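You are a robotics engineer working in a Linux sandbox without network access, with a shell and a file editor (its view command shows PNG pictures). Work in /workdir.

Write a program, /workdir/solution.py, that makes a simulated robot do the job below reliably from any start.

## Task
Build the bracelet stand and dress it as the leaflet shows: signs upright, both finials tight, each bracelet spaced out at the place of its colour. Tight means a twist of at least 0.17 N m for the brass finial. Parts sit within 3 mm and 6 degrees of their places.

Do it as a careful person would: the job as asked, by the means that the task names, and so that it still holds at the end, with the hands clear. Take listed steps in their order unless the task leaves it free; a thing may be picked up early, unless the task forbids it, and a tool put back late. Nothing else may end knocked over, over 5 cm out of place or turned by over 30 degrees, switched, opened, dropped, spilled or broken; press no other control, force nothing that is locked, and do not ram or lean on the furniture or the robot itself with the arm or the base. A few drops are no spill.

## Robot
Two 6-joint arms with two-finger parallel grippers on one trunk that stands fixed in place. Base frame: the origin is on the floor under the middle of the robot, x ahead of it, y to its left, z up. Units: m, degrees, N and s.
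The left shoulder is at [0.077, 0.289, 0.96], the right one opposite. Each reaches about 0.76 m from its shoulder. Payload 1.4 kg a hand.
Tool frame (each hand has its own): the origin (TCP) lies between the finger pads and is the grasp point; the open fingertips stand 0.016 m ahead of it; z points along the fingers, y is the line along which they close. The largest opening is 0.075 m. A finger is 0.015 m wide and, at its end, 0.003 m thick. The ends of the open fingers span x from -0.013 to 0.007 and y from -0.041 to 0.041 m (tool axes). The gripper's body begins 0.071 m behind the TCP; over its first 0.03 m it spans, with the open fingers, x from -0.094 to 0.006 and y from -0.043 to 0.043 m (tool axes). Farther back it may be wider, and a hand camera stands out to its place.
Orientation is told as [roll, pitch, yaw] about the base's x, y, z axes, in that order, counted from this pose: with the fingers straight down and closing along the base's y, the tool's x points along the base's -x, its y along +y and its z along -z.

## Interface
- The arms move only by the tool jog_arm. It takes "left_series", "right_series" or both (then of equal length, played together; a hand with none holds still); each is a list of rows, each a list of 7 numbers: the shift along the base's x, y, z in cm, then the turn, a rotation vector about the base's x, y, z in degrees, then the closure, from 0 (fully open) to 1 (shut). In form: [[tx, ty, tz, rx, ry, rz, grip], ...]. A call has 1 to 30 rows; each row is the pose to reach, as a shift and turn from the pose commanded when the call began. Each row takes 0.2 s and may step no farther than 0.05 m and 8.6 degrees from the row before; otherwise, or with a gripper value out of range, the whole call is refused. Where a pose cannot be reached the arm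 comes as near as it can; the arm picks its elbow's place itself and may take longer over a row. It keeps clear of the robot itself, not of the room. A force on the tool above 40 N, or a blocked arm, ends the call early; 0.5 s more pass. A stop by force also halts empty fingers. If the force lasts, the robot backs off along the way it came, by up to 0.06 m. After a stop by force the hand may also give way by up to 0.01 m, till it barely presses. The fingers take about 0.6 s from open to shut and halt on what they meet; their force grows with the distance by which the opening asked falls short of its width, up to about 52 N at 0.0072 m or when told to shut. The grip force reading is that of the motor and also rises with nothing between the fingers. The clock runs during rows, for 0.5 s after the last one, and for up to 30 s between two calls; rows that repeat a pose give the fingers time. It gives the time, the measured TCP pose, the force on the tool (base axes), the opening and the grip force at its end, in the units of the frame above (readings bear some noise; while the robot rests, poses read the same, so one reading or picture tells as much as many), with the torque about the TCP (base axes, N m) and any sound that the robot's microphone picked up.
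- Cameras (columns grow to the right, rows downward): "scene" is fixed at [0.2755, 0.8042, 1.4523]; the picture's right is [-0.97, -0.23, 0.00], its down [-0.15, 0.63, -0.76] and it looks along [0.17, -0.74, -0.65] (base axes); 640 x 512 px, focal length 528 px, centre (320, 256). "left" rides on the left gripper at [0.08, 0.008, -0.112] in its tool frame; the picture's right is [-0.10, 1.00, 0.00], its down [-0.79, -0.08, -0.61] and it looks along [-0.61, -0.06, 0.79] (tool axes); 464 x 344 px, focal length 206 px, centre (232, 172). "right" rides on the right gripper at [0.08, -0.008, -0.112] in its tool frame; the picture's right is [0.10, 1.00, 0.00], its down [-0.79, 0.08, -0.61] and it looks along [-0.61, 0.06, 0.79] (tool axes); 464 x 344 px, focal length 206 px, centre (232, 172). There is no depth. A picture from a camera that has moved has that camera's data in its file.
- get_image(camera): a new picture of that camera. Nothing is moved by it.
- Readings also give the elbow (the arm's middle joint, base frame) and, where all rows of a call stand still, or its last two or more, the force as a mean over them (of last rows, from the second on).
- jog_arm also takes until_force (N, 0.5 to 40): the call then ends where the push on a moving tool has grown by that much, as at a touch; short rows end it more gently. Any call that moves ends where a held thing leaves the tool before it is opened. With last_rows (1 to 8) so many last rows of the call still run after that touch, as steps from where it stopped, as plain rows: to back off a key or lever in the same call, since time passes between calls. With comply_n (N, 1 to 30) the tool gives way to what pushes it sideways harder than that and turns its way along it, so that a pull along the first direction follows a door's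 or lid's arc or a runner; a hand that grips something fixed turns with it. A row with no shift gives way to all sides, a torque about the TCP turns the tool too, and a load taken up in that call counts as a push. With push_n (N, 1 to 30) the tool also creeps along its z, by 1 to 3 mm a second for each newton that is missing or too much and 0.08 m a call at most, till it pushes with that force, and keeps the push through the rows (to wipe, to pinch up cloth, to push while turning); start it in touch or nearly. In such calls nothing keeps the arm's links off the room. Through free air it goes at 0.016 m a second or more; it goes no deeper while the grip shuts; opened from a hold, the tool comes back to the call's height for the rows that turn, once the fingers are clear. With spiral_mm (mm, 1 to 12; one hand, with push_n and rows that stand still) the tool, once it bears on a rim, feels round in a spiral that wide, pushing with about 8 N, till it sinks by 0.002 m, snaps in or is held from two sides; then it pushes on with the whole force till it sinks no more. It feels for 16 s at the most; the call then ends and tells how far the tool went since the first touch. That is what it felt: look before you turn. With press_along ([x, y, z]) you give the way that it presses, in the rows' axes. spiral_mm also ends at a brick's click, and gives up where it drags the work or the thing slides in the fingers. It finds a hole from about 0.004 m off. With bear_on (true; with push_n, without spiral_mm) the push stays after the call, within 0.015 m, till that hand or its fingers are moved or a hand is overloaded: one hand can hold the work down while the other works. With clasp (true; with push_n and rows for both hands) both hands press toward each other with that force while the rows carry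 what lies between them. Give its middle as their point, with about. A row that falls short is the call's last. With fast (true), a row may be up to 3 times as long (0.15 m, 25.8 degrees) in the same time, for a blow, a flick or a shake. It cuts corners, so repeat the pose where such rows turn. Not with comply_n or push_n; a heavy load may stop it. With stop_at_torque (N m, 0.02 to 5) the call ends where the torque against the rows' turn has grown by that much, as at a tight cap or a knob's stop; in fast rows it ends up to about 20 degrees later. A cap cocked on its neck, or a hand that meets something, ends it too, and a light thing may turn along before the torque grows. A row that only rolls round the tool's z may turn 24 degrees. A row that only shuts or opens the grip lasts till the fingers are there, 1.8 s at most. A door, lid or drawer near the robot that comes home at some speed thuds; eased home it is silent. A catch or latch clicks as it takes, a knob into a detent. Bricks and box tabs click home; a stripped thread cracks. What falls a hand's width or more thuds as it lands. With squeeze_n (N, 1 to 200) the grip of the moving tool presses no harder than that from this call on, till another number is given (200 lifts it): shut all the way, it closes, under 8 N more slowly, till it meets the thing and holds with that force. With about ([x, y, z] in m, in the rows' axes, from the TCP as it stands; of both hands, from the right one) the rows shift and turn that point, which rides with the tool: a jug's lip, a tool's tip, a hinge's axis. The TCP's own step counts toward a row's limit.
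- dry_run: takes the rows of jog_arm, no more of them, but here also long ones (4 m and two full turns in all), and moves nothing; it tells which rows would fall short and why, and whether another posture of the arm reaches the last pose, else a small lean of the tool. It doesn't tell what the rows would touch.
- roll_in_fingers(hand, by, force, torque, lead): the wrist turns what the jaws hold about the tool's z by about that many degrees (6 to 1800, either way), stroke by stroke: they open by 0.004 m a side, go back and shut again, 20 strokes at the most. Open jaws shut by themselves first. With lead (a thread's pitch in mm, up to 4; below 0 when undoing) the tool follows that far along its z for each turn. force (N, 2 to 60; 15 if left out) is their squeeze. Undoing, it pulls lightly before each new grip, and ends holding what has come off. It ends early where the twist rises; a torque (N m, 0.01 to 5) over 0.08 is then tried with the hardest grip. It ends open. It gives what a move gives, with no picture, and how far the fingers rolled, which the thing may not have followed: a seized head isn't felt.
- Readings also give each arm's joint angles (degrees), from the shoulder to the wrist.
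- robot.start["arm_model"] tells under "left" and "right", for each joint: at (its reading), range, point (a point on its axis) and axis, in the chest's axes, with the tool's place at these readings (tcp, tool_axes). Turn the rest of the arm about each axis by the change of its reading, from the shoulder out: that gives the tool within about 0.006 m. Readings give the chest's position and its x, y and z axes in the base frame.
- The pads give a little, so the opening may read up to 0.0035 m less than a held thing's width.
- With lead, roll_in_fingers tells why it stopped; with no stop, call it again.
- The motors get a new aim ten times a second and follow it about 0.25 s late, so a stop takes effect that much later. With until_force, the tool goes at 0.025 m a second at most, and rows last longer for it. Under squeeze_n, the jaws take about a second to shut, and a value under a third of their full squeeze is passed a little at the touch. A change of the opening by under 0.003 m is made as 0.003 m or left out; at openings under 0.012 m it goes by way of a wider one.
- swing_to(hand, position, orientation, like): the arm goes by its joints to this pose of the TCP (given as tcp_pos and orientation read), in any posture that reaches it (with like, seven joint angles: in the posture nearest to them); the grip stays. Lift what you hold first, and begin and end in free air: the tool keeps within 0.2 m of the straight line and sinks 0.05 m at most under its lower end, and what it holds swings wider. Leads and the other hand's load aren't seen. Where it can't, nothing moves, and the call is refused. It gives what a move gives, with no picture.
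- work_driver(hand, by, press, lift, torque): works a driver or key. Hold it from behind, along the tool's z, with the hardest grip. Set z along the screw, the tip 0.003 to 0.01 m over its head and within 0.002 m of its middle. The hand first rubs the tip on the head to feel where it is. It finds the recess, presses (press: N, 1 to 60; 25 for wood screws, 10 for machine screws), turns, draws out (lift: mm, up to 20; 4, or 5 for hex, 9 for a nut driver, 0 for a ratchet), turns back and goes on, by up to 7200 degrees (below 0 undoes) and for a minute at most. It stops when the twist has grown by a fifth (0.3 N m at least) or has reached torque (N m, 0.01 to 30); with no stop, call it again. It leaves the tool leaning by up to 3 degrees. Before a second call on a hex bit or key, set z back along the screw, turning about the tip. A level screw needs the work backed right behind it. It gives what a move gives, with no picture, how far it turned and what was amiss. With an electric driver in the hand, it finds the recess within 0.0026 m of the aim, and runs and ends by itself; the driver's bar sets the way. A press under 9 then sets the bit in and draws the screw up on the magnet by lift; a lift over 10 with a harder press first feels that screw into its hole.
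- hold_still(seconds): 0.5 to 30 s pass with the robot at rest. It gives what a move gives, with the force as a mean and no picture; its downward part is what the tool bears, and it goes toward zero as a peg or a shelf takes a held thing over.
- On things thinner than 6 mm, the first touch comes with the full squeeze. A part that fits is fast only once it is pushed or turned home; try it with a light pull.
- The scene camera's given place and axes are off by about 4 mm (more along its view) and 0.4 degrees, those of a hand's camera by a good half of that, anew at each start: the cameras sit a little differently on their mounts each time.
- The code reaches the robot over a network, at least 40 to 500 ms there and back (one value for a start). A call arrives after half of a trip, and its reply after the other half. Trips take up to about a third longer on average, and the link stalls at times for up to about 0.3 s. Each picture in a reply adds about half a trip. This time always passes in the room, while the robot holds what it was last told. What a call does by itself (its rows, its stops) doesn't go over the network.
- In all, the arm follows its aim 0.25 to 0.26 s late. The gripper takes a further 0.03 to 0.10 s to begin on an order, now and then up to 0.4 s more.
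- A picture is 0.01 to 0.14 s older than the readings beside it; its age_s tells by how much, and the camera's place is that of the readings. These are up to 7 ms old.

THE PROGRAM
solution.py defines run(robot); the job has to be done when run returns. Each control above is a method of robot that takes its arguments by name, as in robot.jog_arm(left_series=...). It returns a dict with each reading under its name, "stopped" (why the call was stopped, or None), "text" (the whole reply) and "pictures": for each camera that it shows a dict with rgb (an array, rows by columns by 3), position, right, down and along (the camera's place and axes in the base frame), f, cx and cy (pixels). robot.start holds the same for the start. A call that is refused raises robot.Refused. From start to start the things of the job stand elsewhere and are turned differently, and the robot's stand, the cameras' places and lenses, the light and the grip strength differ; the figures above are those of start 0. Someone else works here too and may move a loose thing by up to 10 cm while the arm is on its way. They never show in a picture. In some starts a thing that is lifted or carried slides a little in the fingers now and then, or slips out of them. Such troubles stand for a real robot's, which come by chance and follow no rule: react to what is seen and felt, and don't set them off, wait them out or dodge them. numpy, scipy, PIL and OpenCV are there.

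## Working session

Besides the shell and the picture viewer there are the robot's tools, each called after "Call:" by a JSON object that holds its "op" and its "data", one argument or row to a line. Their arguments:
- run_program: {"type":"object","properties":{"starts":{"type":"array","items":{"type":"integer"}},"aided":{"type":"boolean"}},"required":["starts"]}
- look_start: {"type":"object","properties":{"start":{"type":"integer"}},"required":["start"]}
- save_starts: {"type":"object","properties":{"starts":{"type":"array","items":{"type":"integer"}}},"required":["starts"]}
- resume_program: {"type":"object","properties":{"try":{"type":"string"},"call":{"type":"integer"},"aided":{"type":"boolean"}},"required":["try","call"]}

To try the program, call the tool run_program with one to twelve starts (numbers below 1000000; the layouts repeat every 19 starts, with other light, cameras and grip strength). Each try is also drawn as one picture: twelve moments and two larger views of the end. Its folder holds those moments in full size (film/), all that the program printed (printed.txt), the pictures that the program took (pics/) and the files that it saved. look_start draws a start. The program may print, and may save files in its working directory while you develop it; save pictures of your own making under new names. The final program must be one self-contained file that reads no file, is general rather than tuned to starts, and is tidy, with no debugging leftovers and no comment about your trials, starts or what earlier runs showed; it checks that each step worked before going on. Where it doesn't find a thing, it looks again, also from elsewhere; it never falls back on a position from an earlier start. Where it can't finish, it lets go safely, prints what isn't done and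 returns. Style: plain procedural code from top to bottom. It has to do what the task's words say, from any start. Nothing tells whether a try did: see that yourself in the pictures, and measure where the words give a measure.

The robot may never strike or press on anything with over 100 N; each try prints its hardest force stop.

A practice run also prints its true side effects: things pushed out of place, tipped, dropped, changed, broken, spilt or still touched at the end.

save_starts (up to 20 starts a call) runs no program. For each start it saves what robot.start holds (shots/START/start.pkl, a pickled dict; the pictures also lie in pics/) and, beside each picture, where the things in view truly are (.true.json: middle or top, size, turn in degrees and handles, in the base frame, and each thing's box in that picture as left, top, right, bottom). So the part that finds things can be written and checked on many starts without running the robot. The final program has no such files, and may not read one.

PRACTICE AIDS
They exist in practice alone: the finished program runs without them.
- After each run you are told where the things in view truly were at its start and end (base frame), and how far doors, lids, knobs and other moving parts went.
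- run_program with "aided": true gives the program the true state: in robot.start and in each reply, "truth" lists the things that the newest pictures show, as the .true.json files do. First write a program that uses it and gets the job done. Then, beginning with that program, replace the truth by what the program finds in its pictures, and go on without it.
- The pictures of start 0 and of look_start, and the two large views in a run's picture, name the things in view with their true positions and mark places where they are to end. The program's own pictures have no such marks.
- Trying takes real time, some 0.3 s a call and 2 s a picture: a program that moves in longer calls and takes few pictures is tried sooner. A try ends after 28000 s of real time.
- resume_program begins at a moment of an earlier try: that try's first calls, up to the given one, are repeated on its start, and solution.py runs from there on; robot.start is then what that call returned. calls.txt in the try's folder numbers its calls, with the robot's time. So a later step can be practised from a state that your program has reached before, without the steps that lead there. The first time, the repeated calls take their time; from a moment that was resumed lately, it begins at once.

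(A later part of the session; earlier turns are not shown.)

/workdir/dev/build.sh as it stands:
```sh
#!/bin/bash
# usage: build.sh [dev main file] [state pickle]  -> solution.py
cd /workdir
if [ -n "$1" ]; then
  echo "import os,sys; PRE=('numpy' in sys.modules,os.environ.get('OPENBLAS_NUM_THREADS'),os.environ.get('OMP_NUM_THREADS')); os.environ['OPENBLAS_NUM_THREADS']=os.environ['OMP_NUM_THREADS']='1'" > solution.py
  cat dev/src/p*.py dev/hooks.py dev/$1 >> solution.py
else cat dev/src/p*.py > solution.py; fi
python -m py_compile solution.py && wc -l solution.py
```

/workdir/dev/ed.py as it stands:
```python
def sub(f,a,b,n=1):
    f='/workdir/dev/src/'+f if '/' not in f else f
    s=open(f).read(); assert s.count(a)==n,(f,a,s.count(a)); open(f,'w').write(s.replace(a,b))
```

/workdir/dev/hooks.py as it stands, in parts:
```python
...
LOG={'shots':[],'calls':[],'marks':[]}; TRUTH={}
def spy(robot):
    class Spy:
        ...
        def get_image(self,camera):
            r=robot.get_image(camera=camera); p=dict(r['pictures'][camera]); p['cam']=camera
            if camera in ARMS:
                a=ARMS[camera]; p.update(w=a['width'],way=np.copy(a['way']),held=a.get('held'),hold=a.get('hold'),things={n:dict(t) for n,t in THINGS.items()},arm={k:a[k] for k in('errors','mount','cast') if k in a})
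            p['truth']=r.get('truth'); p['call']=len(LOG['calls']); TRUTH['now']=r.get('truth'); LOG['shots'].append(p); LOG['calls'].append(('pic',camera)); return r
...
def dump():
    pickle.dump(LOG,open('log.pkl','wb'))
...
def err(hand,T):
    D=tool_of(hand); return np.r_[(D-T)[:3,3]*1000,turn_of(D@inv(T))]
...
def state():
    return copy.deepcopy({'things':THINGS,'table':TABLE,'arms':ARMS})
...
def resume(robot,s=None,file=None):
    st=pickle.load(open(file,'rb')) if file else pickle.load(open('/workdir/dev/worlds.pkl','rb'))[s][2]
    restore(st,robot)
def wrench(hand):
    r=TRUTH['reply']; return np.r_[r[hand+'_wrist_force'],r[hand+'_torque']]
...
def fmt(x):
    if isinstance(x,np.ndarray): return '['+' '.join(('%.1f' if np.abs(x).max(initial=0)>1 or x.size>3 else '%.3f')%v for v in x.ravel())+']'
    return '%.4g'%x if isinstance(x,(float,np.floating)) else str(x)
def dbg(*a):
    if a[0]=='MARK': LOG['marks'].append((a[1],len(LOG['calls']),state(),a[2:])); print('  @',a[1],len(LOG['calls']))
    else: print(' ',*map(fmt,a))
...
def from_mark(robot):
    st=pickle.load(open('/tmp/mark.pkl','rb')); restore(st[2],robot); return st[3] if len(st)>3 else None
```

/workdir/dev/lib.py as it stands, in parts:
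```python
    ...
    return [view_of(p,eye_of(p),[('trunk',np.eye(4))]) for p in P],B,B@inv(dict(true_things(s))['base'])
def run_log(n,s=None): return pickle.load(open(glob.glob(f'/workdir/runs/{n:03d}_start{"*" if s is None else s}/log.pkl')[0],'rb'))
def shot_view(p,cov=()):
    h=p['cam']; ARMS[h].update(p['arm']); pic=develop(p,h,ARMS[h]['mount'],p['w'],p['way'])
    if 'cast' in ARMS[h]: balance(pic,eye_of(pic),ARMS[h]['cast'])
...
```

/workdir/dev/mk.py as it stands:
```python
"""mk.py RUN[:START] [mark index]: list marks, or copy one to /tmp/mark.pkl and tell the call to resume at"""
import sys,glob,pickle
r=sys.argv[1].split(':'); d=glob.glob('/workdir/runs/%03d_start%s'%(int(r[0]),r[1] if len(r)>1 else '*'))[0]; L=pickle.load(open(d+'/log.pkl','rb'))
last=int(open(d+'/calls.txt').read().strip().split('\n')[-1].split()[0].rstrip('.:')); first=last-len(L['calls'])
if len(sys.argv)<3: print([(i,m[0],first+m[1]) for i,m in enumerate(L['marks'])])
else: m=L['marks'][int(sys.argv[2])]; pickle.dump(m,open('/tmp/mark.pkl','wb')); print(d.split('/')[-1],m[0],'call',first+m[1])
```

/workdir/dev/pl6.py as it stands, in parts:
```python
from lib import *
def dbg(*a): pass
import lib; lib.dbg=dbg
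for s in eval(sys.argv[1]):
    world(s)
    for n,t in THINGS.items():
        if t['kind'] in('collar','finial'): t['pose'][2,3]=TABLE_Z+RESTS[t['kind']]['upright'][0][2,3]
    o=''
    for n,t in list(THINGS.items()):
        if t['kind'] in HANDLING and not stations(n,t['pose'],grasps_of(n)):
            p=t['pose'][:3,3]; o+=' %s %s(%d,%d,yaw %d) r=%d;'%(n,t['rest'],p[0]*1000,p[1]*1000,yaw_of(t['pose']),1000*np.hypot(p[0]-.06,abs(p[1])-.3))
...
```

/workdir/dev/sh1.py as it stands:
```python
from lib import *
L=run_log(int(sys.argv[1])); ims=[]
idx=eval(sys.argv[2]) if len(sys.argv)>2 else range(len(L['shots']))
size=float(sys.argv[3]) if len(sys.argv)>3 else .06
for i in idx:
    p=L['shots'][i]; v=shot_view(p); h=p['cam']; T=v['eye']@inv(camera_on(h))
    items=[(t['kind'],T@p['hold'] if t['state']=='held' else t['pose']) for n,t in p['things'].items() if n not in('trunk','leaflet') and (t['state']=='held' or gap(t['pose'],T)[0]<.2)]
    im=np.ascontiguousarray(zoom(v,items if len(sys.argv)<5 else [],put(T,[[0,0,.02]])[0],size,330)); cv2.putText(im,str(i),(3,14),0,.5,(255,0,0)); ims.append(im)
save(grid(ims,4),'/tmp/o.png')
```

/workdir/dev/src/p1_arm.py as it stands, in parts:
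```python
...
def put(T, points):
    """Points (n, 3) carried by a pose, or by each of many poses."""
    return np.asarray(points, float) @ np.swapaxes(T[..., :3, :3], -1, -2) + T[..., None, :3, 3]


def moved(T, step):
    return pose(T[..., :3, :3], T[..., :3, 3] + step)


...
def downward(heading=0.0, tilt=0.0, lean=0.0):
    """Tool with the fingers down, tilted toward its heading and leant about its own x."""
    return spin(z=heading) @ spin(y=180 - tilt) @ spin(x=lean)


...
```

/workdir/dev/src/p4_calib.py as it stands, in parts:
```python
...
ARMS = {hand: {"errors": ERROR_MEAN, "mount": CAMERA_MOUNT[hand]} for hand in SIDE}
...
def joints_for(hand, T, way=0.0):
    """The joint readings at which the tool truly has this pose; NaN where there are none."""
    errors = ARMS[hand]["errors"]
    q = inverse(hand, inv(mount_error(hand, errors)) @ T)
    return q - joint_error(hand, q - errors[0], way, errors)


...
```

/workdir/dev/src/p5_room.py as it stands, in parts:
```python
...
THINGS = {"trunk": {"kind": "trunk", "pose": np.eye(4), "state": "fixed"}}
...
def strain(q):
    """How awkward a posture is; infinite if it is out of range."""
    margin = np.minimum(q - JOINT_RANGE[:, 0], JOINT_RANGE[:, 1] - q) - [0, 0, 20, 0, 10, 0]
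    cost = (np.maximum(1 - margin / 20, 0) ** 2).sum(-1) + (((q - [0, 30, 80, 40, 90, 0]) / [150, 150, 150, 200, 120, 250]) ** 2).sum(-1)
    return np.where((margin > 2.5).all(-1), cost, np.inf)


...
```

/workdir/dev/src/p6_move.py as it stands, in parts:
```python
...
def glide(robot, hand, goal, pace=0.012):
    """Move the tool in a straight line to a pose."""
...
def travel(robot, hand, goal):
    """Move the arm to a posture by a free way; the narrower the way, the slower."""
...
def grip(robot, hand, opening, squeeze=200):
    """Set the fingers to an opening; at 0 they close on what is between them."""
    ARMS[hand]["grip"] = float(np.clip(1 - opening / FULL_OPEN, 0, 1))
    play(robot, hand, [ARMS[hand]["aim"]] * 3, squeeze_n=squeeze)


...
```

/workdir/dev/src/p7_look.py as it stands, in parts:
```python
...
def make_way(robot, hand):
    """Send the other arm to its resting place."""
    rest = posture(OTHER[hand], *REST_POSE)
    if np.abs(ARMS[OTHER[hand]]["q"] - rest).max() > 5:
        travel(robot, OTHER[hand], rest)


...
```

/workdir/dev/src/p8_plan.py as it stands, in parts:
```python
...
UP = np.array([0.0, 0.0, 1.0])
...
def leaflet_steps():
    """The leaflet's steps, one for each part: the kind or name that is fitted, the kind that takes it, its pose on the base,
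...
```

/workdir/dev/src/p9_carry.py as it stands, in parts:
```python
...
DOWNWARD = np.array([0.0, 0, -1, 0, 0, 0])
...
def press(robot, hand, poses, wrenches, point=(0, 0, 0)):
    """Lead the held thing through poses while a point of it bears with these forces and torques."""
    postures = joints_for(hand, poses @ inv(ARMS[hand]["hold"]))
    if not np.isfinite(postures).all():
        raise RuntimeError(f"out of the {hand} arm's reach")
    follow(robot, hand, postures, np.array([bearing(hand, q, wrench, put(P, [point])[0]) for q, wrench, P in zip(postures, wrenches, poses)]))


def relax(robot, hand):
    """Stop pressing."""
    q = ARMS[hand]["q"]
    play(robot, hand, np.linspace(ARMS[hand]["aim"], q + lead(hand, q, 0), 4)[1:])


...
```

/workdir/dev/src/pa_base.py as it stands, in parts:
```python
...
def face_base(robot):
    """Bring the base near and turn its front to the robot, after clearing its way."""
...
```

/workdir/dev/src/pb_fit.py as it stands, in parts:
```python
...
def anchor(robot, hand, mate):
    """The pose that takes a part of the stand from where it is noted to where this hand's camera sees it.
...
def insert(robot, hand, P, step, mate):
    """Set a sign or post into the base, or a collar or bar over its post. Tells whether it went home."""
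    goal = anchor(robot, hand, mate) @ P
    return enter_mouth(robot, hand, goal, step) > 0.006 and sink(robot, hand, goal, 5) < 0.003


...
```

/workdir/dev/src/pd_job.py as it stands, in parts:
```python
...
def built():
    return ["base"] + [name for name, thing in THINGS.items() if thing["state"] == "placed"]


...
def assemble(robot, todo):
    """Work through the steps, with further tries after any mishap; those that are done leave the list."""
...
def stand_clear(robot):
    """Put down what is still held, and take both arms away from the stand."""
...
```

```bash
cd /workdir; df -h . | tail -1; du -sh runs; ls runs/037_start1/pics | head -8; ls runs/037_start1/pics | wc -l; grep -n get_image runs/037_start1/calls.txt | tail -3; ls runs/037_start1/pics | tail -4; ls runs/018_start1/pics | head -8;  grep -n get_image runs/018_start1/calls.txt | head -3; python - <<'E'
import pickle
L=pickle.load(open('/workdir/runs/037_start1/log.pkl','rb')); print(len(L['shots']),len(L['calls']),L['shots'][-1]['call'],L['shots'][-1].keys())
E
```

```text
/dev/vda        252G  3.9G   78G   5% /
2.3G	runs
447_left.json
447_left.png
460_left.json
460_left.png
462_left.json
462_left.png
466_left.json
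466_left.png
44
517:517 1388.3 s get_image
519:519 1391.3 s get_image
523:523 1398.2 s get_image
584_right.json
584_right.png
588_right.json
588_right.png
000_left.json
000_left.png
000_right.json
000_right.png
000_scene.json
000_scene.png
007_left.json
007_left.png
6:6 11.4 s get_image
8:8 15.8 s get_image
11:11 24.3 s get_image
22 140 137 dict_keys(['position', 'right', 'down', 'along', 'f', 'cx', 'cy', 'age_s', 'rgb', 'cam', 'w', 'way', 'held', 'hold', 'things', 'arm', 'truth', 'call'])
```

```bash
cd /workdir/dev; cat > /tmp/e2.py <<'E'
import sys; sys.path.insert(0,'/workdir/dev')
from ed import sub
H='/workdir/dev/hooks.py'
sub(H,"p['cam']=camera\n","p['cam']=camera; del p['rgb']\n")
sub(H,"state(),a[2:]))","state(),copy.deepcopy(a[2:])))")
sub(H,"print('  @',a[1],len(LOG['calls']))","print('@',len(LOG['marks'])-1,a[1],'call',len(LOG['calls']),'shot',len(LOG['shots']),'cpu',round(_time.process_time()),flush=True)")
L='/workdir/dev/lib.py'
sub(L,'''def run_log(n,s=None): return pickle.load(open(glob.glob(f'/workdir/runs/{n:03d}_start{"*" if s is None else s}/log.pkl')[0],'rb'))
def shot_view(p,cov=()):
''','''def dbg(*a): pass
def run_log(n,s=None):
    d=glob.glob(f'/workdir/runs/{n:03d}_start{"*" if s is None else s}')[0]; L=pickle.load(open(d+'/log.pkl','rb'))
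    F=sorted(glob.glob(d+'/pics/*.png'),key=lambda f:int(f.split('/')[-1].split('_')[0]))
    for p,f in zip(L['shots'][::-1],F[::-1]): p['file']=f
    return L
def shot_view(p,cov=()):
    if 'rgb' not in p: p['rgb']=cv2.imread(p['file'])[...,::-1].copy()
''')
sub('/workdir/dev/sh1.py',"L=run_log(int(sys.argv[1]))","L=run_log(*map(int,sys.argv[1].split(':')))")
E
python /tmp/e2.py
cat > full.py <<'E'
_run=run
def run(robot):
    robot=spy(robot)
    try: _run(robot)
    except Exception: traceback.print_exc(limit=-3)
    print('END calls',len(LOG['calls']),'cpu',round(_time.process_time())); dump()
E
cat > cont.py <<'E'
def run(robot):
    robot=spy(robot); a=from_mark(robot); todo=a[0] if a else leaflet_steps()
    for t in todo: t['tries']=0
    try:
        if not a: face_base(robot)
        assemble(robot,todo); stand_clear(robot); print('left',[t['part'] for t in todo])
    except Exception: traceback.print_exc(limit=-3)
    print('END calls',len(LOG['calls']),'cpu',round(_time.process_time())); dump()
E
cat > ex20.py <<'E'
def run(robot):
    robot=spy(robot); from_mark(robot); todo=leaflet_steps()[9:]
    for n,t in THINGS.items():
        t['tried']=[]
        if t['kind']=='bar': t['pose']=moved(t['pose'],.002*UP)
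    try:
        assemble(robot,todo); stand_clear(robot); print('left',[t['part'] for t in todo])
    except Exception: traceback.print_exc(limit=-3)
    print('END calls',len(LOG['calls']),'cpu',round(_time.process_time())); dump()
E
python mk.py 37 -1; ./build.sh ex20.py
```

```text
037_start1 hover finial call 525
2223 solution.py
```

Call:
{"op": "resume_program", "data": {
  "try": "037_start1",
  "call": 525,
  "aided": true
}}

```text
start 1: the program ran to its end; ended at 3150 s after 701 calls; force stops 0; side effects: none; picture: runs/051_start1/film.png
truly, at the start (base frame, m): weighted stand base middle [0.469, -0.025, 0.754], turned 80.0 degrees; short oak post middle [0.505, 0.2, 0.809], turned -90.0 degrees; square brass collar middle [0.582, 0.15, 0.744], turned 129.0 degrees; velvet bar middle [0.401, 0.306, 0.763], turned -90.0 degrees; tall oak post middle [0.505, 0.26, 0.852], turned -90.0 degrees; square brass collar middle [0.563, 0.307, 0.744], turned 179.0 degrees; velvet bar middle [0.39, -0.308, 0.763], turned -90.0 degrees; sign plate middle [0.51, -0.245, 0.773], turned -90.0 degrees; sign plate middle [0.55, -0.245, 0.773], turned -90.0 degrees; sign plate middle [0.47, -0.245, 0.773], turned -90.0 degrees; wide laced bracelet middle [0.276, -0.363, 0.778], turned -103.0 degrees; wide laced bracelet middle [0.251, 0.143, 0.75], turned 166.0 degrees; wide laced bracelet middle [0.297, 0.334, 0.778], turned -87.0 degrees; wide laced bracelet middle [0.285, -0.052, 0.75], turned -156.0 degrees; wide laced bracelet middle [0.299, 0.286, 0.778], turned -87.0 degrees; wide laced bracelet middle [0.264, 0.472, 0.75], turned 96.0 degrees
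truly, at the end (base frame, m): weighted stand base middle [0.363, 0.014, 0.754], turned -88.0 degrees; short oak post middle [0.364, -0.294, 0.762], turned -106.0 degrees; square brass collar middle [0.338, -0.009, 0.772], turned 91.0 degrees; velvet bar middle [0.393, -0.302, 0.763], turned 74.0 degrees; tall oak post middle [0.429, 0.016, 0.852], turned -89.0 degrees; square brass collar middle [0.429, 0.016, 0.772], turned -179.0 degrees; velvet bar middle [0.429, 0.016, 0.925], turned 90.0 degrees; sign plate middle [0.277, 0.011, 0.773], turned -89.0 degrees; sign plate middle [0.279, -0.053, 0.773], turned -88.0 degrees; wide laced bracelet middle [0.255, -0.402, 0.78], turned -105.0 degrees; wide laced bracelet middle [0.25, 0.145, 0.75], turned 102.0 degrees; wide laced bracelet middle [0.297, 0.334, 0.778], turned -87.0 degrees; wide laced bracelet middle [0.356, -0.523, 0.774], turned -158.0 degrees; wide laced bracelet middle [0.299, 0.286, 0.778], turned -87.0 degrees; wide laced bracelet middle [0.264, 0.472, 0.75], turned 96.0 degrees; wide laced bracelet middle [0.251, -0.183, 0.75], turned -106.0 degrees
1656 lying [0.344 -0.288 0.752]
  candidate finial 1 0.3358 upright [0.435 -0.317 0.751]
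     closer 0.1865 [0.437 -0.316 0.751]
  candidate finial 1 0.2082 lying [0.369 -0.293 0.752]
  candidate finial 1 0.2069 lying [0.343 -0.290 0.752]
finial: the finial 1 is nowhere to be seen
@ 10 step finial call 423 shot 116 cpu 39
  candidate finial 1 0.2837 lying [0.438 -0.315 0.752]
     closer 0.2604 [0.439 -0.313 0.752]
  candidate finial 1 0.2335 upright [0.438 -0.314 0.751]
  candidate finial 1 0.1574 lying [0.361 -0.296 0.752]
  candidate finial 1 0.3597 upright [0.436 -0.316 0.751]
     closer 0.1729 [0.439 -0.315 0.751]
  candidate finial 1 0.319 lying [0.436 -0.320 0.752]
     closer 0.2597 [0.435 -0.325 0.752]
  candidate finial 1 0.1321 lying [0.343 -0.283 0.752]
finial: the finial 1 is nowhere to be seen
@ 11 step finial call 495 shot 151 cpu 43
  candidate finial 1 0.2264 upright [0.437 -0.313 0.751]
  candidate finial 1 0.1979 upright [0.332 -0.246 0.751]
  candidate finial 1 0.1867 lying [0.339 -0.243 0.752]
  candidate finial 1 0.3301 upright [0.437 -0.314 0.751]
     closer 0.1785 [0.439 -0.313 0.751]
  candidate finial 1 0.24 lying [0.435 -0.318 0.752]
  candidate finial 1 0.1995 upright [0.370 -0.293 0.751]
finial: the finial 1 is nowhere to be seen
@ 12 step finial call 559 shot 182 cpu 48
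  candidate finial 1 0.3095 lying [0.433 -0.321 0.752]
     closer 0.201 [0.435 -0.321 0.752]
  candidate finial 1 0.2753 upright [0.435 -0.319 0.751]
     closer 0.1761 [0.438 -0.313 0.751]
  candidate finial 1 0.1599 lying [0.343 -0.290 0.752]
  candidate finial 1 0.3558 upright [0.436 -0.316 0.751]
     closer 0.1903 [0.438 -0.315 0.751]
  candidate finial 1 0.3214 lying [0.436 -0.320 0.752]
     closer 0.2613 [0.436 -0.324 0.752]
  candidate finial 1 0.1253 lying [0.342 -0.284 0.752]
finial: the finial 1 is nowhere to be seen
@ 13 step finial call 635 shot 219 cpu 53
  candidate finial 1 0.2129 upright [0.349 -0.241 0.751]
  candidate finial 1 0.2072 upright [0.439 -0.314 0.751]
  candidate finial 1 0.199 lying [0.438 -0.316 0.752]
  candidate finial 1 0.337 upright [0.435 -0.316 0.751]
     closer 0.1803 [0.439 -0.315 0.751]
  candidate finial 1 0.2423 lying [0.436 -0.316 0.752]
  candidate finial 1 0.2081 upright [0.371 -0.294 0.751]
finial: the finial 1 is nowhere to be seen
left ['finial', 'yellow bracelet', 'teal bracelet', 'purple bracelet', 'orange bracelet', 'white bracelet', 'red bracelet', 'blue bracelet', 'green bracelet']
END calls 701 cpu 58
```

```bash
cd /workdir; head -62 runs/051_start1/printed.txt | cut -c1-150
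```

```text
@ 0 step finial call 0 shot 0 cpu 1
@ 1 hover finial call 1 shot 0 cpu 1
  hold [-0.2 -0.0 -0.1 -0.0 0.1 0.0] 0.5783 0.5053 0.0243
  base [0.2 0.2 -0.1 0.0 0.0 0.2] 0.7119 56
  mate [-0.4 0.5 -0.1 -0.6 -0.0 0.0] 0.7261
  ways [1.3 inf 1.3 1.3]
  catch [1.000 1.000] [0.3 2.4 2.1]
     .. [0.9 0.8 -1.3] [-11.2 11.1 0.2]
     .. [-6.6 -7.0 -2.5] [-10.9 11.0 0.0]
     .. [-6.7 -7.6 -6.3] [-11.4 0.4 -0.0]
     .. [-3.2 -4.7 -9.6] [-0.677 0.481 -0.465]
  sunk [1.1 -0.6 -0.1 0.1 -0.1 -0.4]
  pull [-0.6 -1.1 7.8 -0.3 0.1 -0.1]
@ 2 step finial call 14 shot 1 cpu 1
@ 3 hover finial call 15 shot 1 cpu 2
  hold [0.0 -0.0 -0.3 -0.0 0.2 0.0] 0.5411 0.5132 0.0243
  base [-0.0 0.2 0.4 0.0 0.0 0.0] 0.8 32
  mate [-0.5 -0.5 0.3 -0.6 0.0 0.2] 0.7305
  ways [inf inf 1.3 1.4]
  catch [-1.000 1.000] [-3.8 2.0 0.1]
     .. [-4.1 2.9 -2.8] [-10.8 -10.8 -0.1]
     .. [6.5 -7.9 -2.4] [-11.0 -10.6 0.3]
     .. [10.6 -11.2 -2.3] [-11.6 -0.5 -0.3]
     .. [4.0 -4.2 -4.8] [-0.783 -0.609 -0.227]
  sunk [2.4 0.1 5.0 0.3 -1.2 -0.3]
  pull [1.4 0.9 3.7 -0.5 0.6 0.0]
  tighten right [100.0 60.0 20.0 -20.0]
  base [0.0 0.0 0.0 0.0 0.0 0.0] 0.5 17
  mate [0.2 -0.7 -0.0 -0.0 0.1 -0.1] 0.5884
     turn 0.3333 [1.0 1.5 6.8 0.3 -0.3 0.3] 0.08
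     turn 0.6667 [0.6 1.0 7.6 -0.0 -0.4 0.2] 0.01
     turn 1 [1.0 0.7 7.6 0.1 -0.3 0.5] 0.07
     turn 1.333 [1.9 0.7 7.0 0.0 -0.4 0.3] 0.04
     turn 1.667 [0.4 1.4 6.2 0.2 -0.4 0.1] 0.07
     turn 2 [2.1 0.7 8.0 0.2 -0.6 0.2] 0.04
     turn 2.333 [0.6 0.3 4.8 -0.0 -0.3 0.2] 0.04
     turn 2.667 [1.1 0.0 5.2 -0.0 -0.4 0.2] 0.06
     turn 3 [1.3 0.4 4.8 0.1 -0.2 0.2] 0.02
     turn 3.333 [1.7 -0.1 4.5 -0.0 -0.1 0.2] -0.01
     turn 3.667 [0.7 0.3 3.5 0.1 -0.0 0.2] 0.07
     turn 4 [1.2 -0.0 3.3 -0.3 -0.1 0.2] 0.02
     turn 4.333 [1.6 -1.3 6.1 -0.3 -0.3 0.2] 0.02
     turn 4.667 [1.2 0.3 4.0 -0.0 -0.1 0.5] 0.06
     turn 4.778 [1.4 -1.3 3.1 -0.0 -0.3 0.0] 0.02
     turn 4.889 [0.4 -0.3 3.1 0.0 -0.1 0.5] 0.06
     turn 5 [1.1 -0.1 3.0 0.1 -0.1 0.2] 0.03
     turn 5.111 [1.7 -0.9 3.4 0.0 -0.4 0.2] 0.03
     turn 5.222 [1.1 -0.2 3.0 -0.0 -0.4 0.3] 0.08
     turn 5.333 [1.0 -0.0 3.5 -0.1 -0.2 0.2] 0.02
     turn 5.444 [-0.0 -0.2 2.7 -0.0 -0.3 0.1] 0.04
     turn 5.556 [0.1 0.0 2.5 0.1 -0.2 0.2] 0.03
     turn 5.667 [1.7 0.2 2.5 0.1 -0.1 0.2] 0.02
     turn 5.778 [0.7 0.2 2.6 0.1 -0.0 0.2] 0.06
     turn 5.889 [0.5 0.2 2.5 0.3 -0.1 0.3] 0.05
     turn 6 [1.1 1.6 2.3 0.0 -0.2 0.0] 0
     turn 6.111 [0.4 1.8 2.5 -0.1 -0.8 2.4] 0.42
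     turn 6.222 [0.2 2.0 2.3 -0.5 -0.4 2.0] 0.39
  base [0.2 0.2 0.1 0.0 -0.0 0.0] 0.8 12
  mate [0.3 0.8 0.2 0.4 0.1 -2.2] 0.6912
  CHECK finial 2 [-0.3 -0.3 0.3 0.1 0.1 -0.0] 0.5119
@ 4 step finial call 139 shot 5 cpu 4
  take finial 1 right [0.617 -0.314 0.751] tool z [0.342 0.018 -0.940]
```

```bash
cd /workdir; sed -n 63,125p runs/051_start1/printed.txt | cut -c1-170
```

```text
  seen [-2.2 1.3 -0.0 -0.0 0.0 -0.1] 0.6002
  seen [-0.0 -1.5 0.0 -0.0 -0.0 -0.1] 0.5307
  at [-0.2 -0.1 3.4 -0.3 -0.2 0.1]
  width 0.0235 0.024
  hold [-0.9 -0.0 -0.3 0.0 -0.1 -0.0] 0.5097 0.31 0.0235
@ 5 hover finial call 150 shot 8 cpu 16
  hold [0.1 -0.0 -0.2 0.0 0.0 -0.0] 0.5272 0.5238 0.0235
  base [0.3 0.0 0.4 0.0 -0.0 0.1] 0.8103 55
  mate [-0.5 0.2 0.4 -0.6 0.0 -0.3] 0.7493
  ways [1.2 inf 1.3 1.2]
  catch [1.000 1.000] [2.2 1.5 4.0]
     .. [0.9 1.5 -1.9] [-11.2 11.2 0.4]
     .. [-6.3 -7.4 -4.1] [-11.1 11.2 -0.1]
     .. [-5.8 -8.1 -3.9] [-11.6 0.1 -0.1]
     .. [-2.7 -4.1 -4.9] [-0.529 0.382 -0.225]
  sunk [1.9 -2.2 4.9 -0.3 -0.3 -0.4]
  pull [0.3 -0.3 7.1 -0.3 0.2 -0.0]
  hold [0.1 -0.0 -0.2 -0.0 0.3 0.0] 0.577 0.558 0.0235
  base [-0.2 0.3 0.3 0.0 0.0 0.1] 0.7231 62
  mate [1.6 2.6 1.0 -0.1 -0.0 0.7] 0.4796
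  ways [1.2 inf 1.2 1.2]
  catch [-1.000 -1.000] [-3.1 -10.8 -3.8]
     .. [-1.9 -11.1 -4.9] [8.4 -10.3 -1.0]
     .. [1.6 -7.8 -4.6] [7.8 -10.3 -1.0]
     .. [6.6 -5.1 -4.9] [7.8 -0.1 0.4]
     .. [3.5 2.6 -5.6] [0.440 -0.300 0.121]
  sunk [0.8 3.0 4.3 0.6 -0.1 -0.0]
  pull [-0.5 0.6 6.5 -0.4 0.2 0.1]
  hold [0.1 -0.0 -0.3 0.0 0.1 -0.0] 0.5585 0.5353 0.0235
  base [0.3 -0.1 0.3 -0.0 -0.0 0.2] 0.7091 52
  mate [2.6 -0.0 0.5 0.1 0.1 -0.2] 0.3361
  ways [1.2 inf 1.3 1.2]
  catch [-1.000 1.000] [-0.5 9.5 -3.2]
     .. [2.5 8.8 -4.1] [-8.9 -11.4 0.0]
     .. [4.7 6.4 -4.2] [-8.0 -10.9 0.1]
     .. [9.1 3.1 -4.2] [-8.1 -0.8 -1.4]
     .. [6.3 -4.6 -4.8] [-0.543 -0.680 -0.907]
  sunk [5.1 1.3 4.8 0.5 -1.3 -0.2]
  pull [-0.1 -0.3 7.2 -0.3 0.4 -0.1]
  hold [0.2 -0.0 -0.4 0.0 0.1 -0.0] 0.5557 0.5113 0.0235
  base [1.2 -0.7 0.1 -0.0 -0.0 -0.0] 0.7755 46
  mate [0.7 -1.1 0.1 -0.7 -0.0 0.5] 0.7364
  ways [1.3 inf 1.3 1.3]
  catch [-1.000 -1.000] [-3.4 -2.9 1.0]
     .. [-3.7 -1.4 -2.5] [11.0 -10.4 -0.3]
     .. [2.7 4.3 -1.6] [11.2 -10.6 -0.1]
     .. [7.9 6.1 -2.1] [10.9 -0.5 0.4]
     .. [5.3 2.6 -4.4] [-0.215 -0.352 0.101]
  sunk [2.1 3.4 5.4 0.8 -0.4 0.2]
  pull [0.4 0.1 5.3 -0.1 0.1 -0.0]
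  park finial 1 right 0 upright [0.426 -0.325]
  down [10.4 7.5 10.0 2.1 -1.6 -0.4]
@ 6 step finial call 207 shot 12 cpu 22
  take finial 1 right [0.436 -0.318 0.751] tool z [0.174 0.000 -0.985]
  seen [-0.0 -0.9 -0.0 -0.0 0.0 0.0] 0.2503
@ 7 step finial call 211 shot 13 cpu 23
  candidate finial 1 0.3819 upright [0.436 -0.312 0.751]
     closer 0.364 [0.436 -0.312 0.751]
  candidate finial 1 0.3624 lying [0.435 -0.312 0.752]
     closer 0.3345 [0.435 -0.310 0.752]
  candidate finial 1 0.3491 upright [0.436 -0.311 0.751]
     closer 0.3059 [0.437 -0.311 0.751]
  candidate finial 1 0.4323 upright [0.435 -0.314 0.751]
```

```bash
cd /workdir; cut -c1-170 runs/047_start1/printed.txt | head -40; grep -A25 "^def run(robot):" runs/047_start1/solution.py | tail -26; python - <<'E'
import pickle,glob
for d in sorted(glob.glob('/workdir/runs/0[3-5]*/log.pkl')):
    L=pickle.load(open(d,'rb')); S=[(i,c[2].get('sound')) for i,c in enumerate(L['calls']) if len(c)>2 and c[2].get('sound')]
    if S: print(d[14:24],S)
print(L['calls'][0][2].keys())
E
```

```text
  @ hover finial 1
PAIR finial 2 tall post
  hold [-0.1 -0.0 -0.3 -0.0 0.2 0.0] 0.5327 0.4968 0.0243
  base [0.6 -0.4 0.0 -0.0 -0.0 -0.1] 0.75
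  mate [0.3 -1.1 -0.1 -0.6 -0.0 0.1] 0.7324
  ways [inf inf 1.3 1.4]
  catch [-1.000 1.000] [-4.2 2.7 -0.5]
     .. [-2.6 2.8 -2.3] [-10.7 -10.9 -0.2]
     .. [8.0 -8.0 -1.5] [-11.2 -10.8 0.2]
     .. [10.7 -10.9 -1.9] [-11.5 -0.6 -0.1]
     .. [5.2 -5.0 -4.5] [-0.517 -0.897 -0.372]
  sunk [3.7 -0.3 5.7 0.6 -1.1 -0.3]
RESULT [-1  1  0] 4.5 5.7 None
  @ in 9
RESULT out [4.1 0.4 9.6 0.2 -0.8 -0.3] [-4.4 -4.0 -7.5 0.1 -0.1 -0.0]
   T velvet bar [0.333, 0.013, 0.84] 92.0 0
   T velvet bar [0.432, 0.016, 0.927] 92.0 1
  hold [0.1 -0.0 0.1 -0.0 0.0 0.0] 0.5529 0.5416 0.0243
  base [-0.5 0.6 0.1 0.0 0.0 0.0] 0.8788
  mate [-0.2 0.3 0.0 0.0 0.0 0.0] 0.2087
  ways [inf inf 1.3 1.3]
  catch [-1.000 -1.000] [-2.0 -14.8 -3.5]
     .. [-0.2 -14.8 -4.1] [7.2 -11.1 -0.9]
     .. [9.7 -8.4 -3.9] [6.5 -11.5 -0.3]
     .. [14.5 -5.1 -3.9] [6.6 -1.2 0.8]
     .. [5.9 4.8 -5.0] [0.067 -0.925 0.437]
  sunk [0.4 2.9 5.1 0.8 -0.8 0.3]
RESULT [-1 -1  0] 5.0 5.1 None
  @ in 21
RESULT out [0.4 4.7 9.3 0.6 -0.6 0.4] [1.0 -0.3 -2.4 0.1 -0.1 -0.0]
   T velvet bar [0.333, 0.014, 0.84] 92.0 0
   T velvet bar [0.428, 0.02, 0.928] 92.0 1
  hold [0.4 -0.0 -0.1 0.0 -0.3 -0.0] 0.5631 0.508 0.024
  base [0.7 -0.4 -0.0 -0.0 0.0 -0.0] 0.8788
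  mate [0.8 -0.3 -0.0 -0.1 0.0 -0.0] 0.1858
  ways [inf inf 1.3 1.4]
  catch [-1.000 1.000] [-1.1 13.6 -3.6]
     .. [-0.1 13.5 -4.2] [-7.5 -11.6 1.0]
     .. [8.4 7.6 -4.4] [-6.5 -11.5 0.6]
     .. [13.7 4.7 -4.1] [-6.7 -1.0 -0.4]
def run(robot):
    robot=spy(robot); hand,P,back=from_mark(robot)
    for n,t in THINGS.items():
        if t['kind']=='bar': t['pose']=moved(t['pose'],.002*UP)
    try:
        try: mount(robot,leaflet_steps()[10])
        except KeyError: pass
        park(robot,'finial 2',{k:(0,None,None,g) for k,g in grasps_of('finial 2',True).items()},[plan_of(THINGS['base']['pose'])]); THINGS['finial 2']['state']='aside'
        flatten()
        for i in (9,10):
            try: mount(robot,leaflet_steps()[i])
            except KeyError: pass
    except Exception: traceback.print_exc(limit=-2)
    dump()
dict_keys(['stopped', 'text', 'time_s', 'left_tcp_pos', 'left_orientation', 'left_wrist_force', 'left_torque', 'left_width', 'left_grasp_force', 'left_joint angles', 'left_elbow', 'right_tcp_pos', 'right_orientation', 'right_wrist_force', 'right_torque', 'right_width', 'right_grasp_force', 'right_joint angles', 'right_elbow', "right joints allow a turn about the tool's z of", 'chest position', 'chest axes'])
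```

View /workdir/runs/047_start1/film.png

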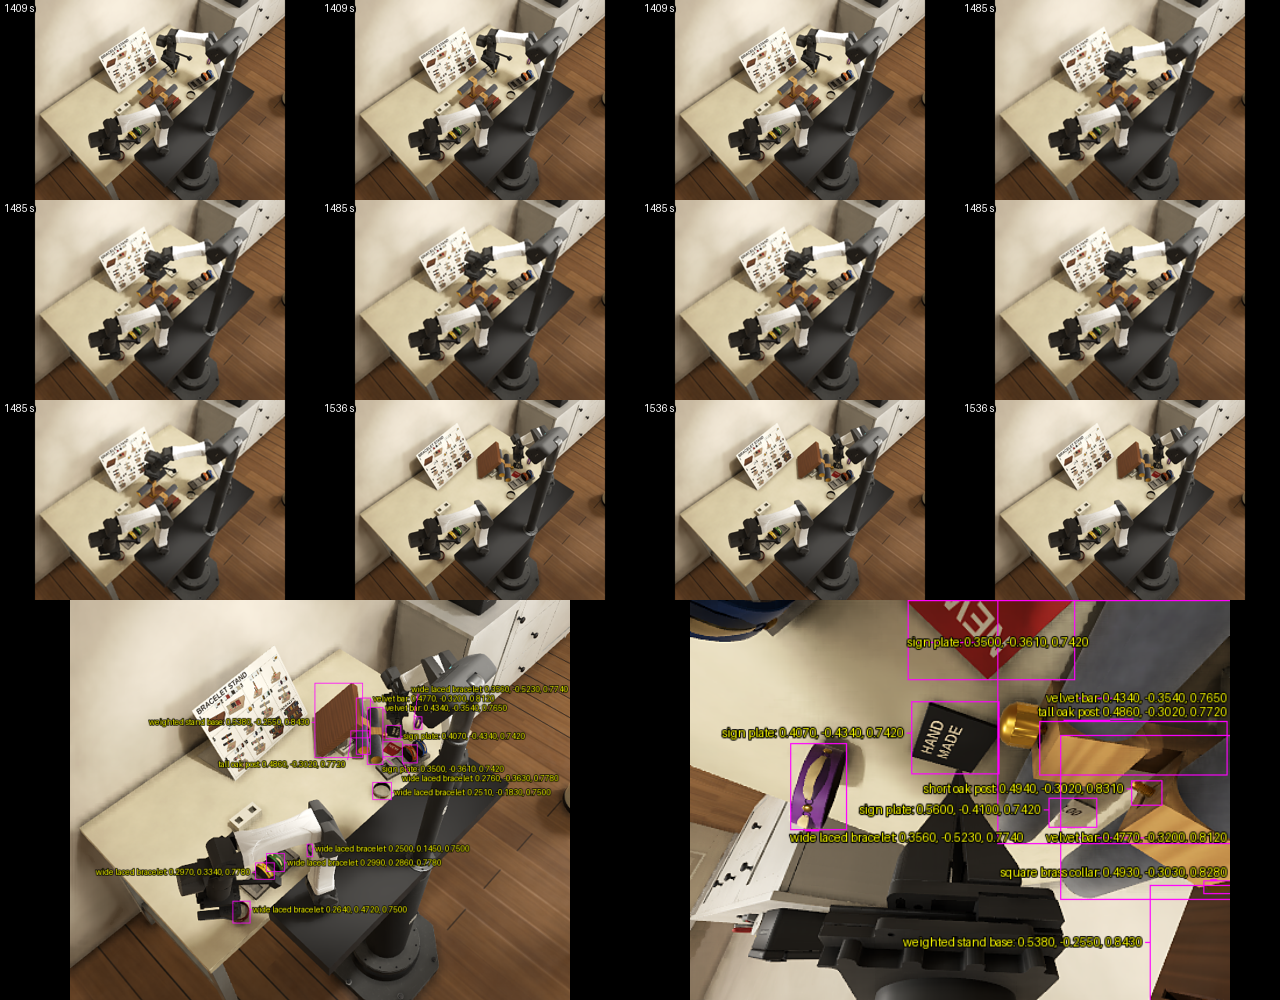

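```bash
cd /workdir; python - <<'E'
import pickle,glob
for d in sorted(glob.glob('/workdir/runs/0[2-5]*/log.pkl')):
    L=pickle.load(open(d,'rb'))
    if not isinstance(L,dict): continue
    S=[(i,k,str(v)[:60]) for i,c in enumerate(L['calls']) if len(c)>2 for k,v in c[2].items() if not k.startswith(('left_','right_','chest','time','text','stopped','right joints','left joints'))]
    if S: print(d[14:24],S[:6])
E
cd dev; python mk.py 37;  python mk.py 36; python mk.py 35
```

```text
021_start1 [(13, 'the right tool went since the first touch', '[-0.0001, 0.0009, -0.0003]'), (31, 'the right tool went since the first touch', '[-0.0011, 0.0004, -0.0002]')]
027_start1 [(4, 'right hand out of reach, approached as far as the arm can', "row 1 (row 1: the arm would meet the robot's body; short by "), (6, 'right hand out of reach, approached as far as the arm can', "row 1 (row 1: the arm would meet the robot's body; short by "), (10, 'right hand out of reach, approached as far as the arm can', 'row 1 (row 1: joint 4 at its end (1 is at the shoulder); sho')]
[(0, 'hover collar', 386), (1, 'placed 5', 397), (2, 'hover collar', 407), (3, 'placed 6', 418), (4, 'hover bar', 431), (5, 'placed 7', 441), (6, 'hover bar', 456), (7, 'hover bar', 489), (8, 'placed 8', 513), (9, 'hover finial', 525)]
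[]
[]
```

```bash
cd /workdir; python - <<'E'
import pickle,glob
L=pickle.load(open('runs/047_start1/log.pkl','rb'))
import re
seen=set()
for i,c in enumerate(L['calls']):
    if len(c)>2:
        for line in c[2]['text'].split('\n'):
            k=re.sub(r'[-\d.]+','#',line)[:90]
            if k not in seen: seen.add(k); print(i,line[:150])
print(len(L['calls']))
E
cd dev; cat > ex21.py <<'E'
def run(robot):
    robot=spy(robot); from_mark(robot)
    for n,t in THINGS.items(): t['tried']=[]
    try:
        name='short post'; T=THINGS[name]
        bar=min((n for n in built() if THINGS[n]['kind']=='bar'),key=lambda n:THINGS[n]['pose'][2,3]); P=moved(THINGS[bar]['pose'],.002*UP)
        for bar in sorted((n for n in built() if THINGS[n]['kind']=='bar'),key=lambda n:THINGS[n]['pose'][2,3]):
            P=moved(THINGS[bar]['pose'],.002*UP); hand='right'; make_way(robot,hand); grip(robot,hand,0)
            c=[moved(downward(h,t),P[:3,3]+[0,0,.033+.016]) for h in range(0,90,10) for t in (0,10,20,30)]
            c=[moved(t,P[:3,3]+[0,0,.033]-put(t,[[-.002,0,.016]])[0]) for t in c]
            G=min(c,key=lambda t:strain(joints_for(hand,t)))
            travel(robot,hand,joints_for(hand,moved(G,.04*UP))); G=anchor(robot,hand,bar)@G; glide(robot,hand,G); ARMS[hand]['hold']=np.eye(4)
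            for f in (3,8,14,20,26,32):
                press(robot,hand,np.array([G]*3),np.array([f*DOWNWARD]*3),(-.002,0,.016)); r=TRUTH['reply']
                print(bar,f,fmt(err(hand,G)),fmt(wrench(hand)[:3]),[l for l in r['text'].split('\n') if 'sound' in l or 'click' in l or 'hear' in l])
            relax(robot,hand); glide(robot,hand,moved(G,.04*UP))
    except Exception: traceback.print_exc(limit=-3)
    dump()
E
python mk.py 37 8; ./build.sh ex21.py
```

```text
0 time_s: 1420.1
0 left_tcp_pos: [0.1693, 0.5191, 1.0505]
0 left_orientation: [0.2, -10.1, 54.7]
0 left_wrist_force: [-1.4, 0.4, 0.4]
0 left_torque: [-0.01, 0.01, -0.02]
0 left_width: 0.0617
0 left_grasp_force: 0.0
0 left_joint angles: [-62.9, -3.5, 0.0, 90.9, 82.6, 88.8, -8.0]
0 left_elbow: [0.062, 0.304, 1.2239]
0 right_tcp_pos: [0.4251, 0.0137, 0.9919]
0 right_orientation: [1.2, -21.2, 47.7]
0 right_wrist_force: [-7.7, -6.2, -6.0]
0 right_torque: [0.08, -0.1, 0.0]
0 right_width: 0.0243
0 right_grasp_force: 54.3
0 right_joint angles: [39.9, 41.7, 0.0, 44.8, 72.6, 86.0, -7.3]
0 right_elbow: [0.21, -0.174, 1.1569]
0 right joints allow a turn about the tool's z of: [130.0, -110.0]
0 chest position: [0.0003, 0.0001, 0.96]
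0 chest axes: [[1.0, 0.0, 0.0], [0.0, 1.0, 0.0], [0.0, 0.0, 1.0]]
50 stopped in row 12 (right hand): the held thing left the tool; the commanded pose is now the measured one
52
037_start1 placed 8 call 513
2232 solution.py
```

Call:
{"op": "resume_program", "data": {
  "try": "037_start1",
  "call": 513,
  "aided": true
}}

```text
start 1: the program ran to its end; ended at 1428 s after 24 calls; force stops 0; side effects: none; picture: runs/052_start1/film.png
truly, at the start (base frame, m): weighted stand base middle [0.469, -0.025, 0.754], turned 80.0 degrees; short oak post middle [0.505, 0.2, 0.809], turned -90.0 degrees; square brass collar middle [0.582, 0.15, 0.744], turned 129.0 degrees; velvet bar middle [0.401, 0.306, 0.763], turned -90.0 degrees; tall oak post middle [0.505, 0.26, 0.852], turned -90.0 degrees; square brass collar middle [0.563, 0.307, 0.744], turned 179.0 degrees; velvet bar middle [0.39, -0.308, 0.763], turned -90.0 degrees; sign plate middle [0.51, -0.245, 0.773], turned -90.0 degrees; sign plate middle [0.55, -0.245, 0.773], turned -90.0 degrees; sign plate middle [0.47, -0.245, 0.773], turned -90.0 degrees; wide laced bracelet middle [0.276, -0.363, 0.778], turned -103.0 degrees; wide laced bracelet middle [0.251, 0.143, 0.75], turned 166.0 degrees; wide laced bracelet middle [0.297, 0.334, 0.778], turned -87.0 degrees; wide laced bracelet middle [0.285, -0.052, 0.75], turned -156.0 degrees; wide laced bracelet middle [0.299, 0.286, 0.778], turned -87.0 degrees; wide laced bracelet middle [0.264, 0.472, 0.75], turned 96.0 degrees
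truly, at the end (base frame, m): weighted stand base middle [0.363, 0.014, 0.754], turned -88.0 degrees; short oak post middle [0.333, 0.013, 0.809], turned -88.0 degrees; square brass collar middle [0.333, 0.013, 0.772], turned 92.0 degrees; velvet bar middle [0.333, 0.013, 0.84], turned 92.0 degrees; tall oak post middle [0.429, 0.016, 0.852], turned -88.0 degrees; square brass collar middle [0.429, 0.016, 0.772], turned -178.0 degrees; velvet bar middle [0.429, 0.016, 0.925], turned 92.0 degrees; sign plate middle [0.275, 0.075, 0.773], turned -89.0 degrees; sign plate middle [0.277, 0.011, 0.773], turned -89.0 degrees; sign plate middle [0.279, -0.053, 0.773], turned -88.0 degrees; wide laced bracelet middle [0.276, -0.363, 0.778], turned -103.0 degrees; wide laced bracelet middle [0.25, 0.145, 0.75], turned -26.0 degrees; wide laced bracelet middle [0.297, 0.334, 0.778], turned -87.0 degrees; wide laced bracelet middle [0.356, -0.523, 0.774], turned -158.0 degrees; wide laced bracelet middle [0.299, 0.286, 0.778], turned -87.0 degrees; wide laced bracelet middle [0.264, 0.472, 0.75], turned 96.0 degrees
  base [0.3 -0.4 -0.2 -0.0 0.0 0.1] 0.6857 67
  mate [0.3 0.6 0.5 -0.5 0.2 0.1] 0.7184
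bar 2 3 [-0.3 -2.0 -0.9 -0.2 0.3 -0.1] [0.100 0.500 0.200] []
bar 2 8 [-1.0 -1.6 -1.5 -0.4 0.3 0.0] [-0.7 -0.9 4.6] []
bar 2 14 [-1.5 -2.1 -2.7 -0.4 0.4 0.0] [-2.3 -2.2 9.8] []
bar 2 20 [-1.9 -2.3 -3.7 -0.6 0.5 0.0] [-2.6 -3.2 14.9] []
bar 2 26 [-2.0 -2.9 -4.7 -0.8 0.6 0.0] [-2.0 -2.9 21.8] []
bar 2 32 [-3.5 -4.9 -8.2 -1.4 1.1 -0.0] [1.1 1.4 26.8] []
  base [-0.7 0.2 -0.2 -0.0 0.0 0.0] 0.85 17
  mate [-0.2 0.5 0.6 -0.4 -0.1 0.4] 0.7051
bar 1 3 [-4.6 -3.7 -6.7 -0.7 1.2 -0.1] [-0.8 -0.2 1.4] []
bar 1 8 [-4.2 -2.0 -7.6 -1.1 1.3 0.3] [-1.4 -1.0 6.3] []
bar 1 14 [-8.8 -5.5 -9.4 -1.9 2.3 -0.2] [-0.9 -1.3 11.2] []
bar 1 20 [-16.2 -11.6 -11.3 -3.4 4.0 0.2] [-0.9 -1.0 18.8] []
bar 1 26 [-19.5 -15.2 -17.1 -4.3 5.2 0.1] [-2.5 -1.7 22.6] []
bar 1 32 [-21.1 -18.4 -20.6 -5.3 6.0 -0.1] [-0.2 0.8 28.7] []
```

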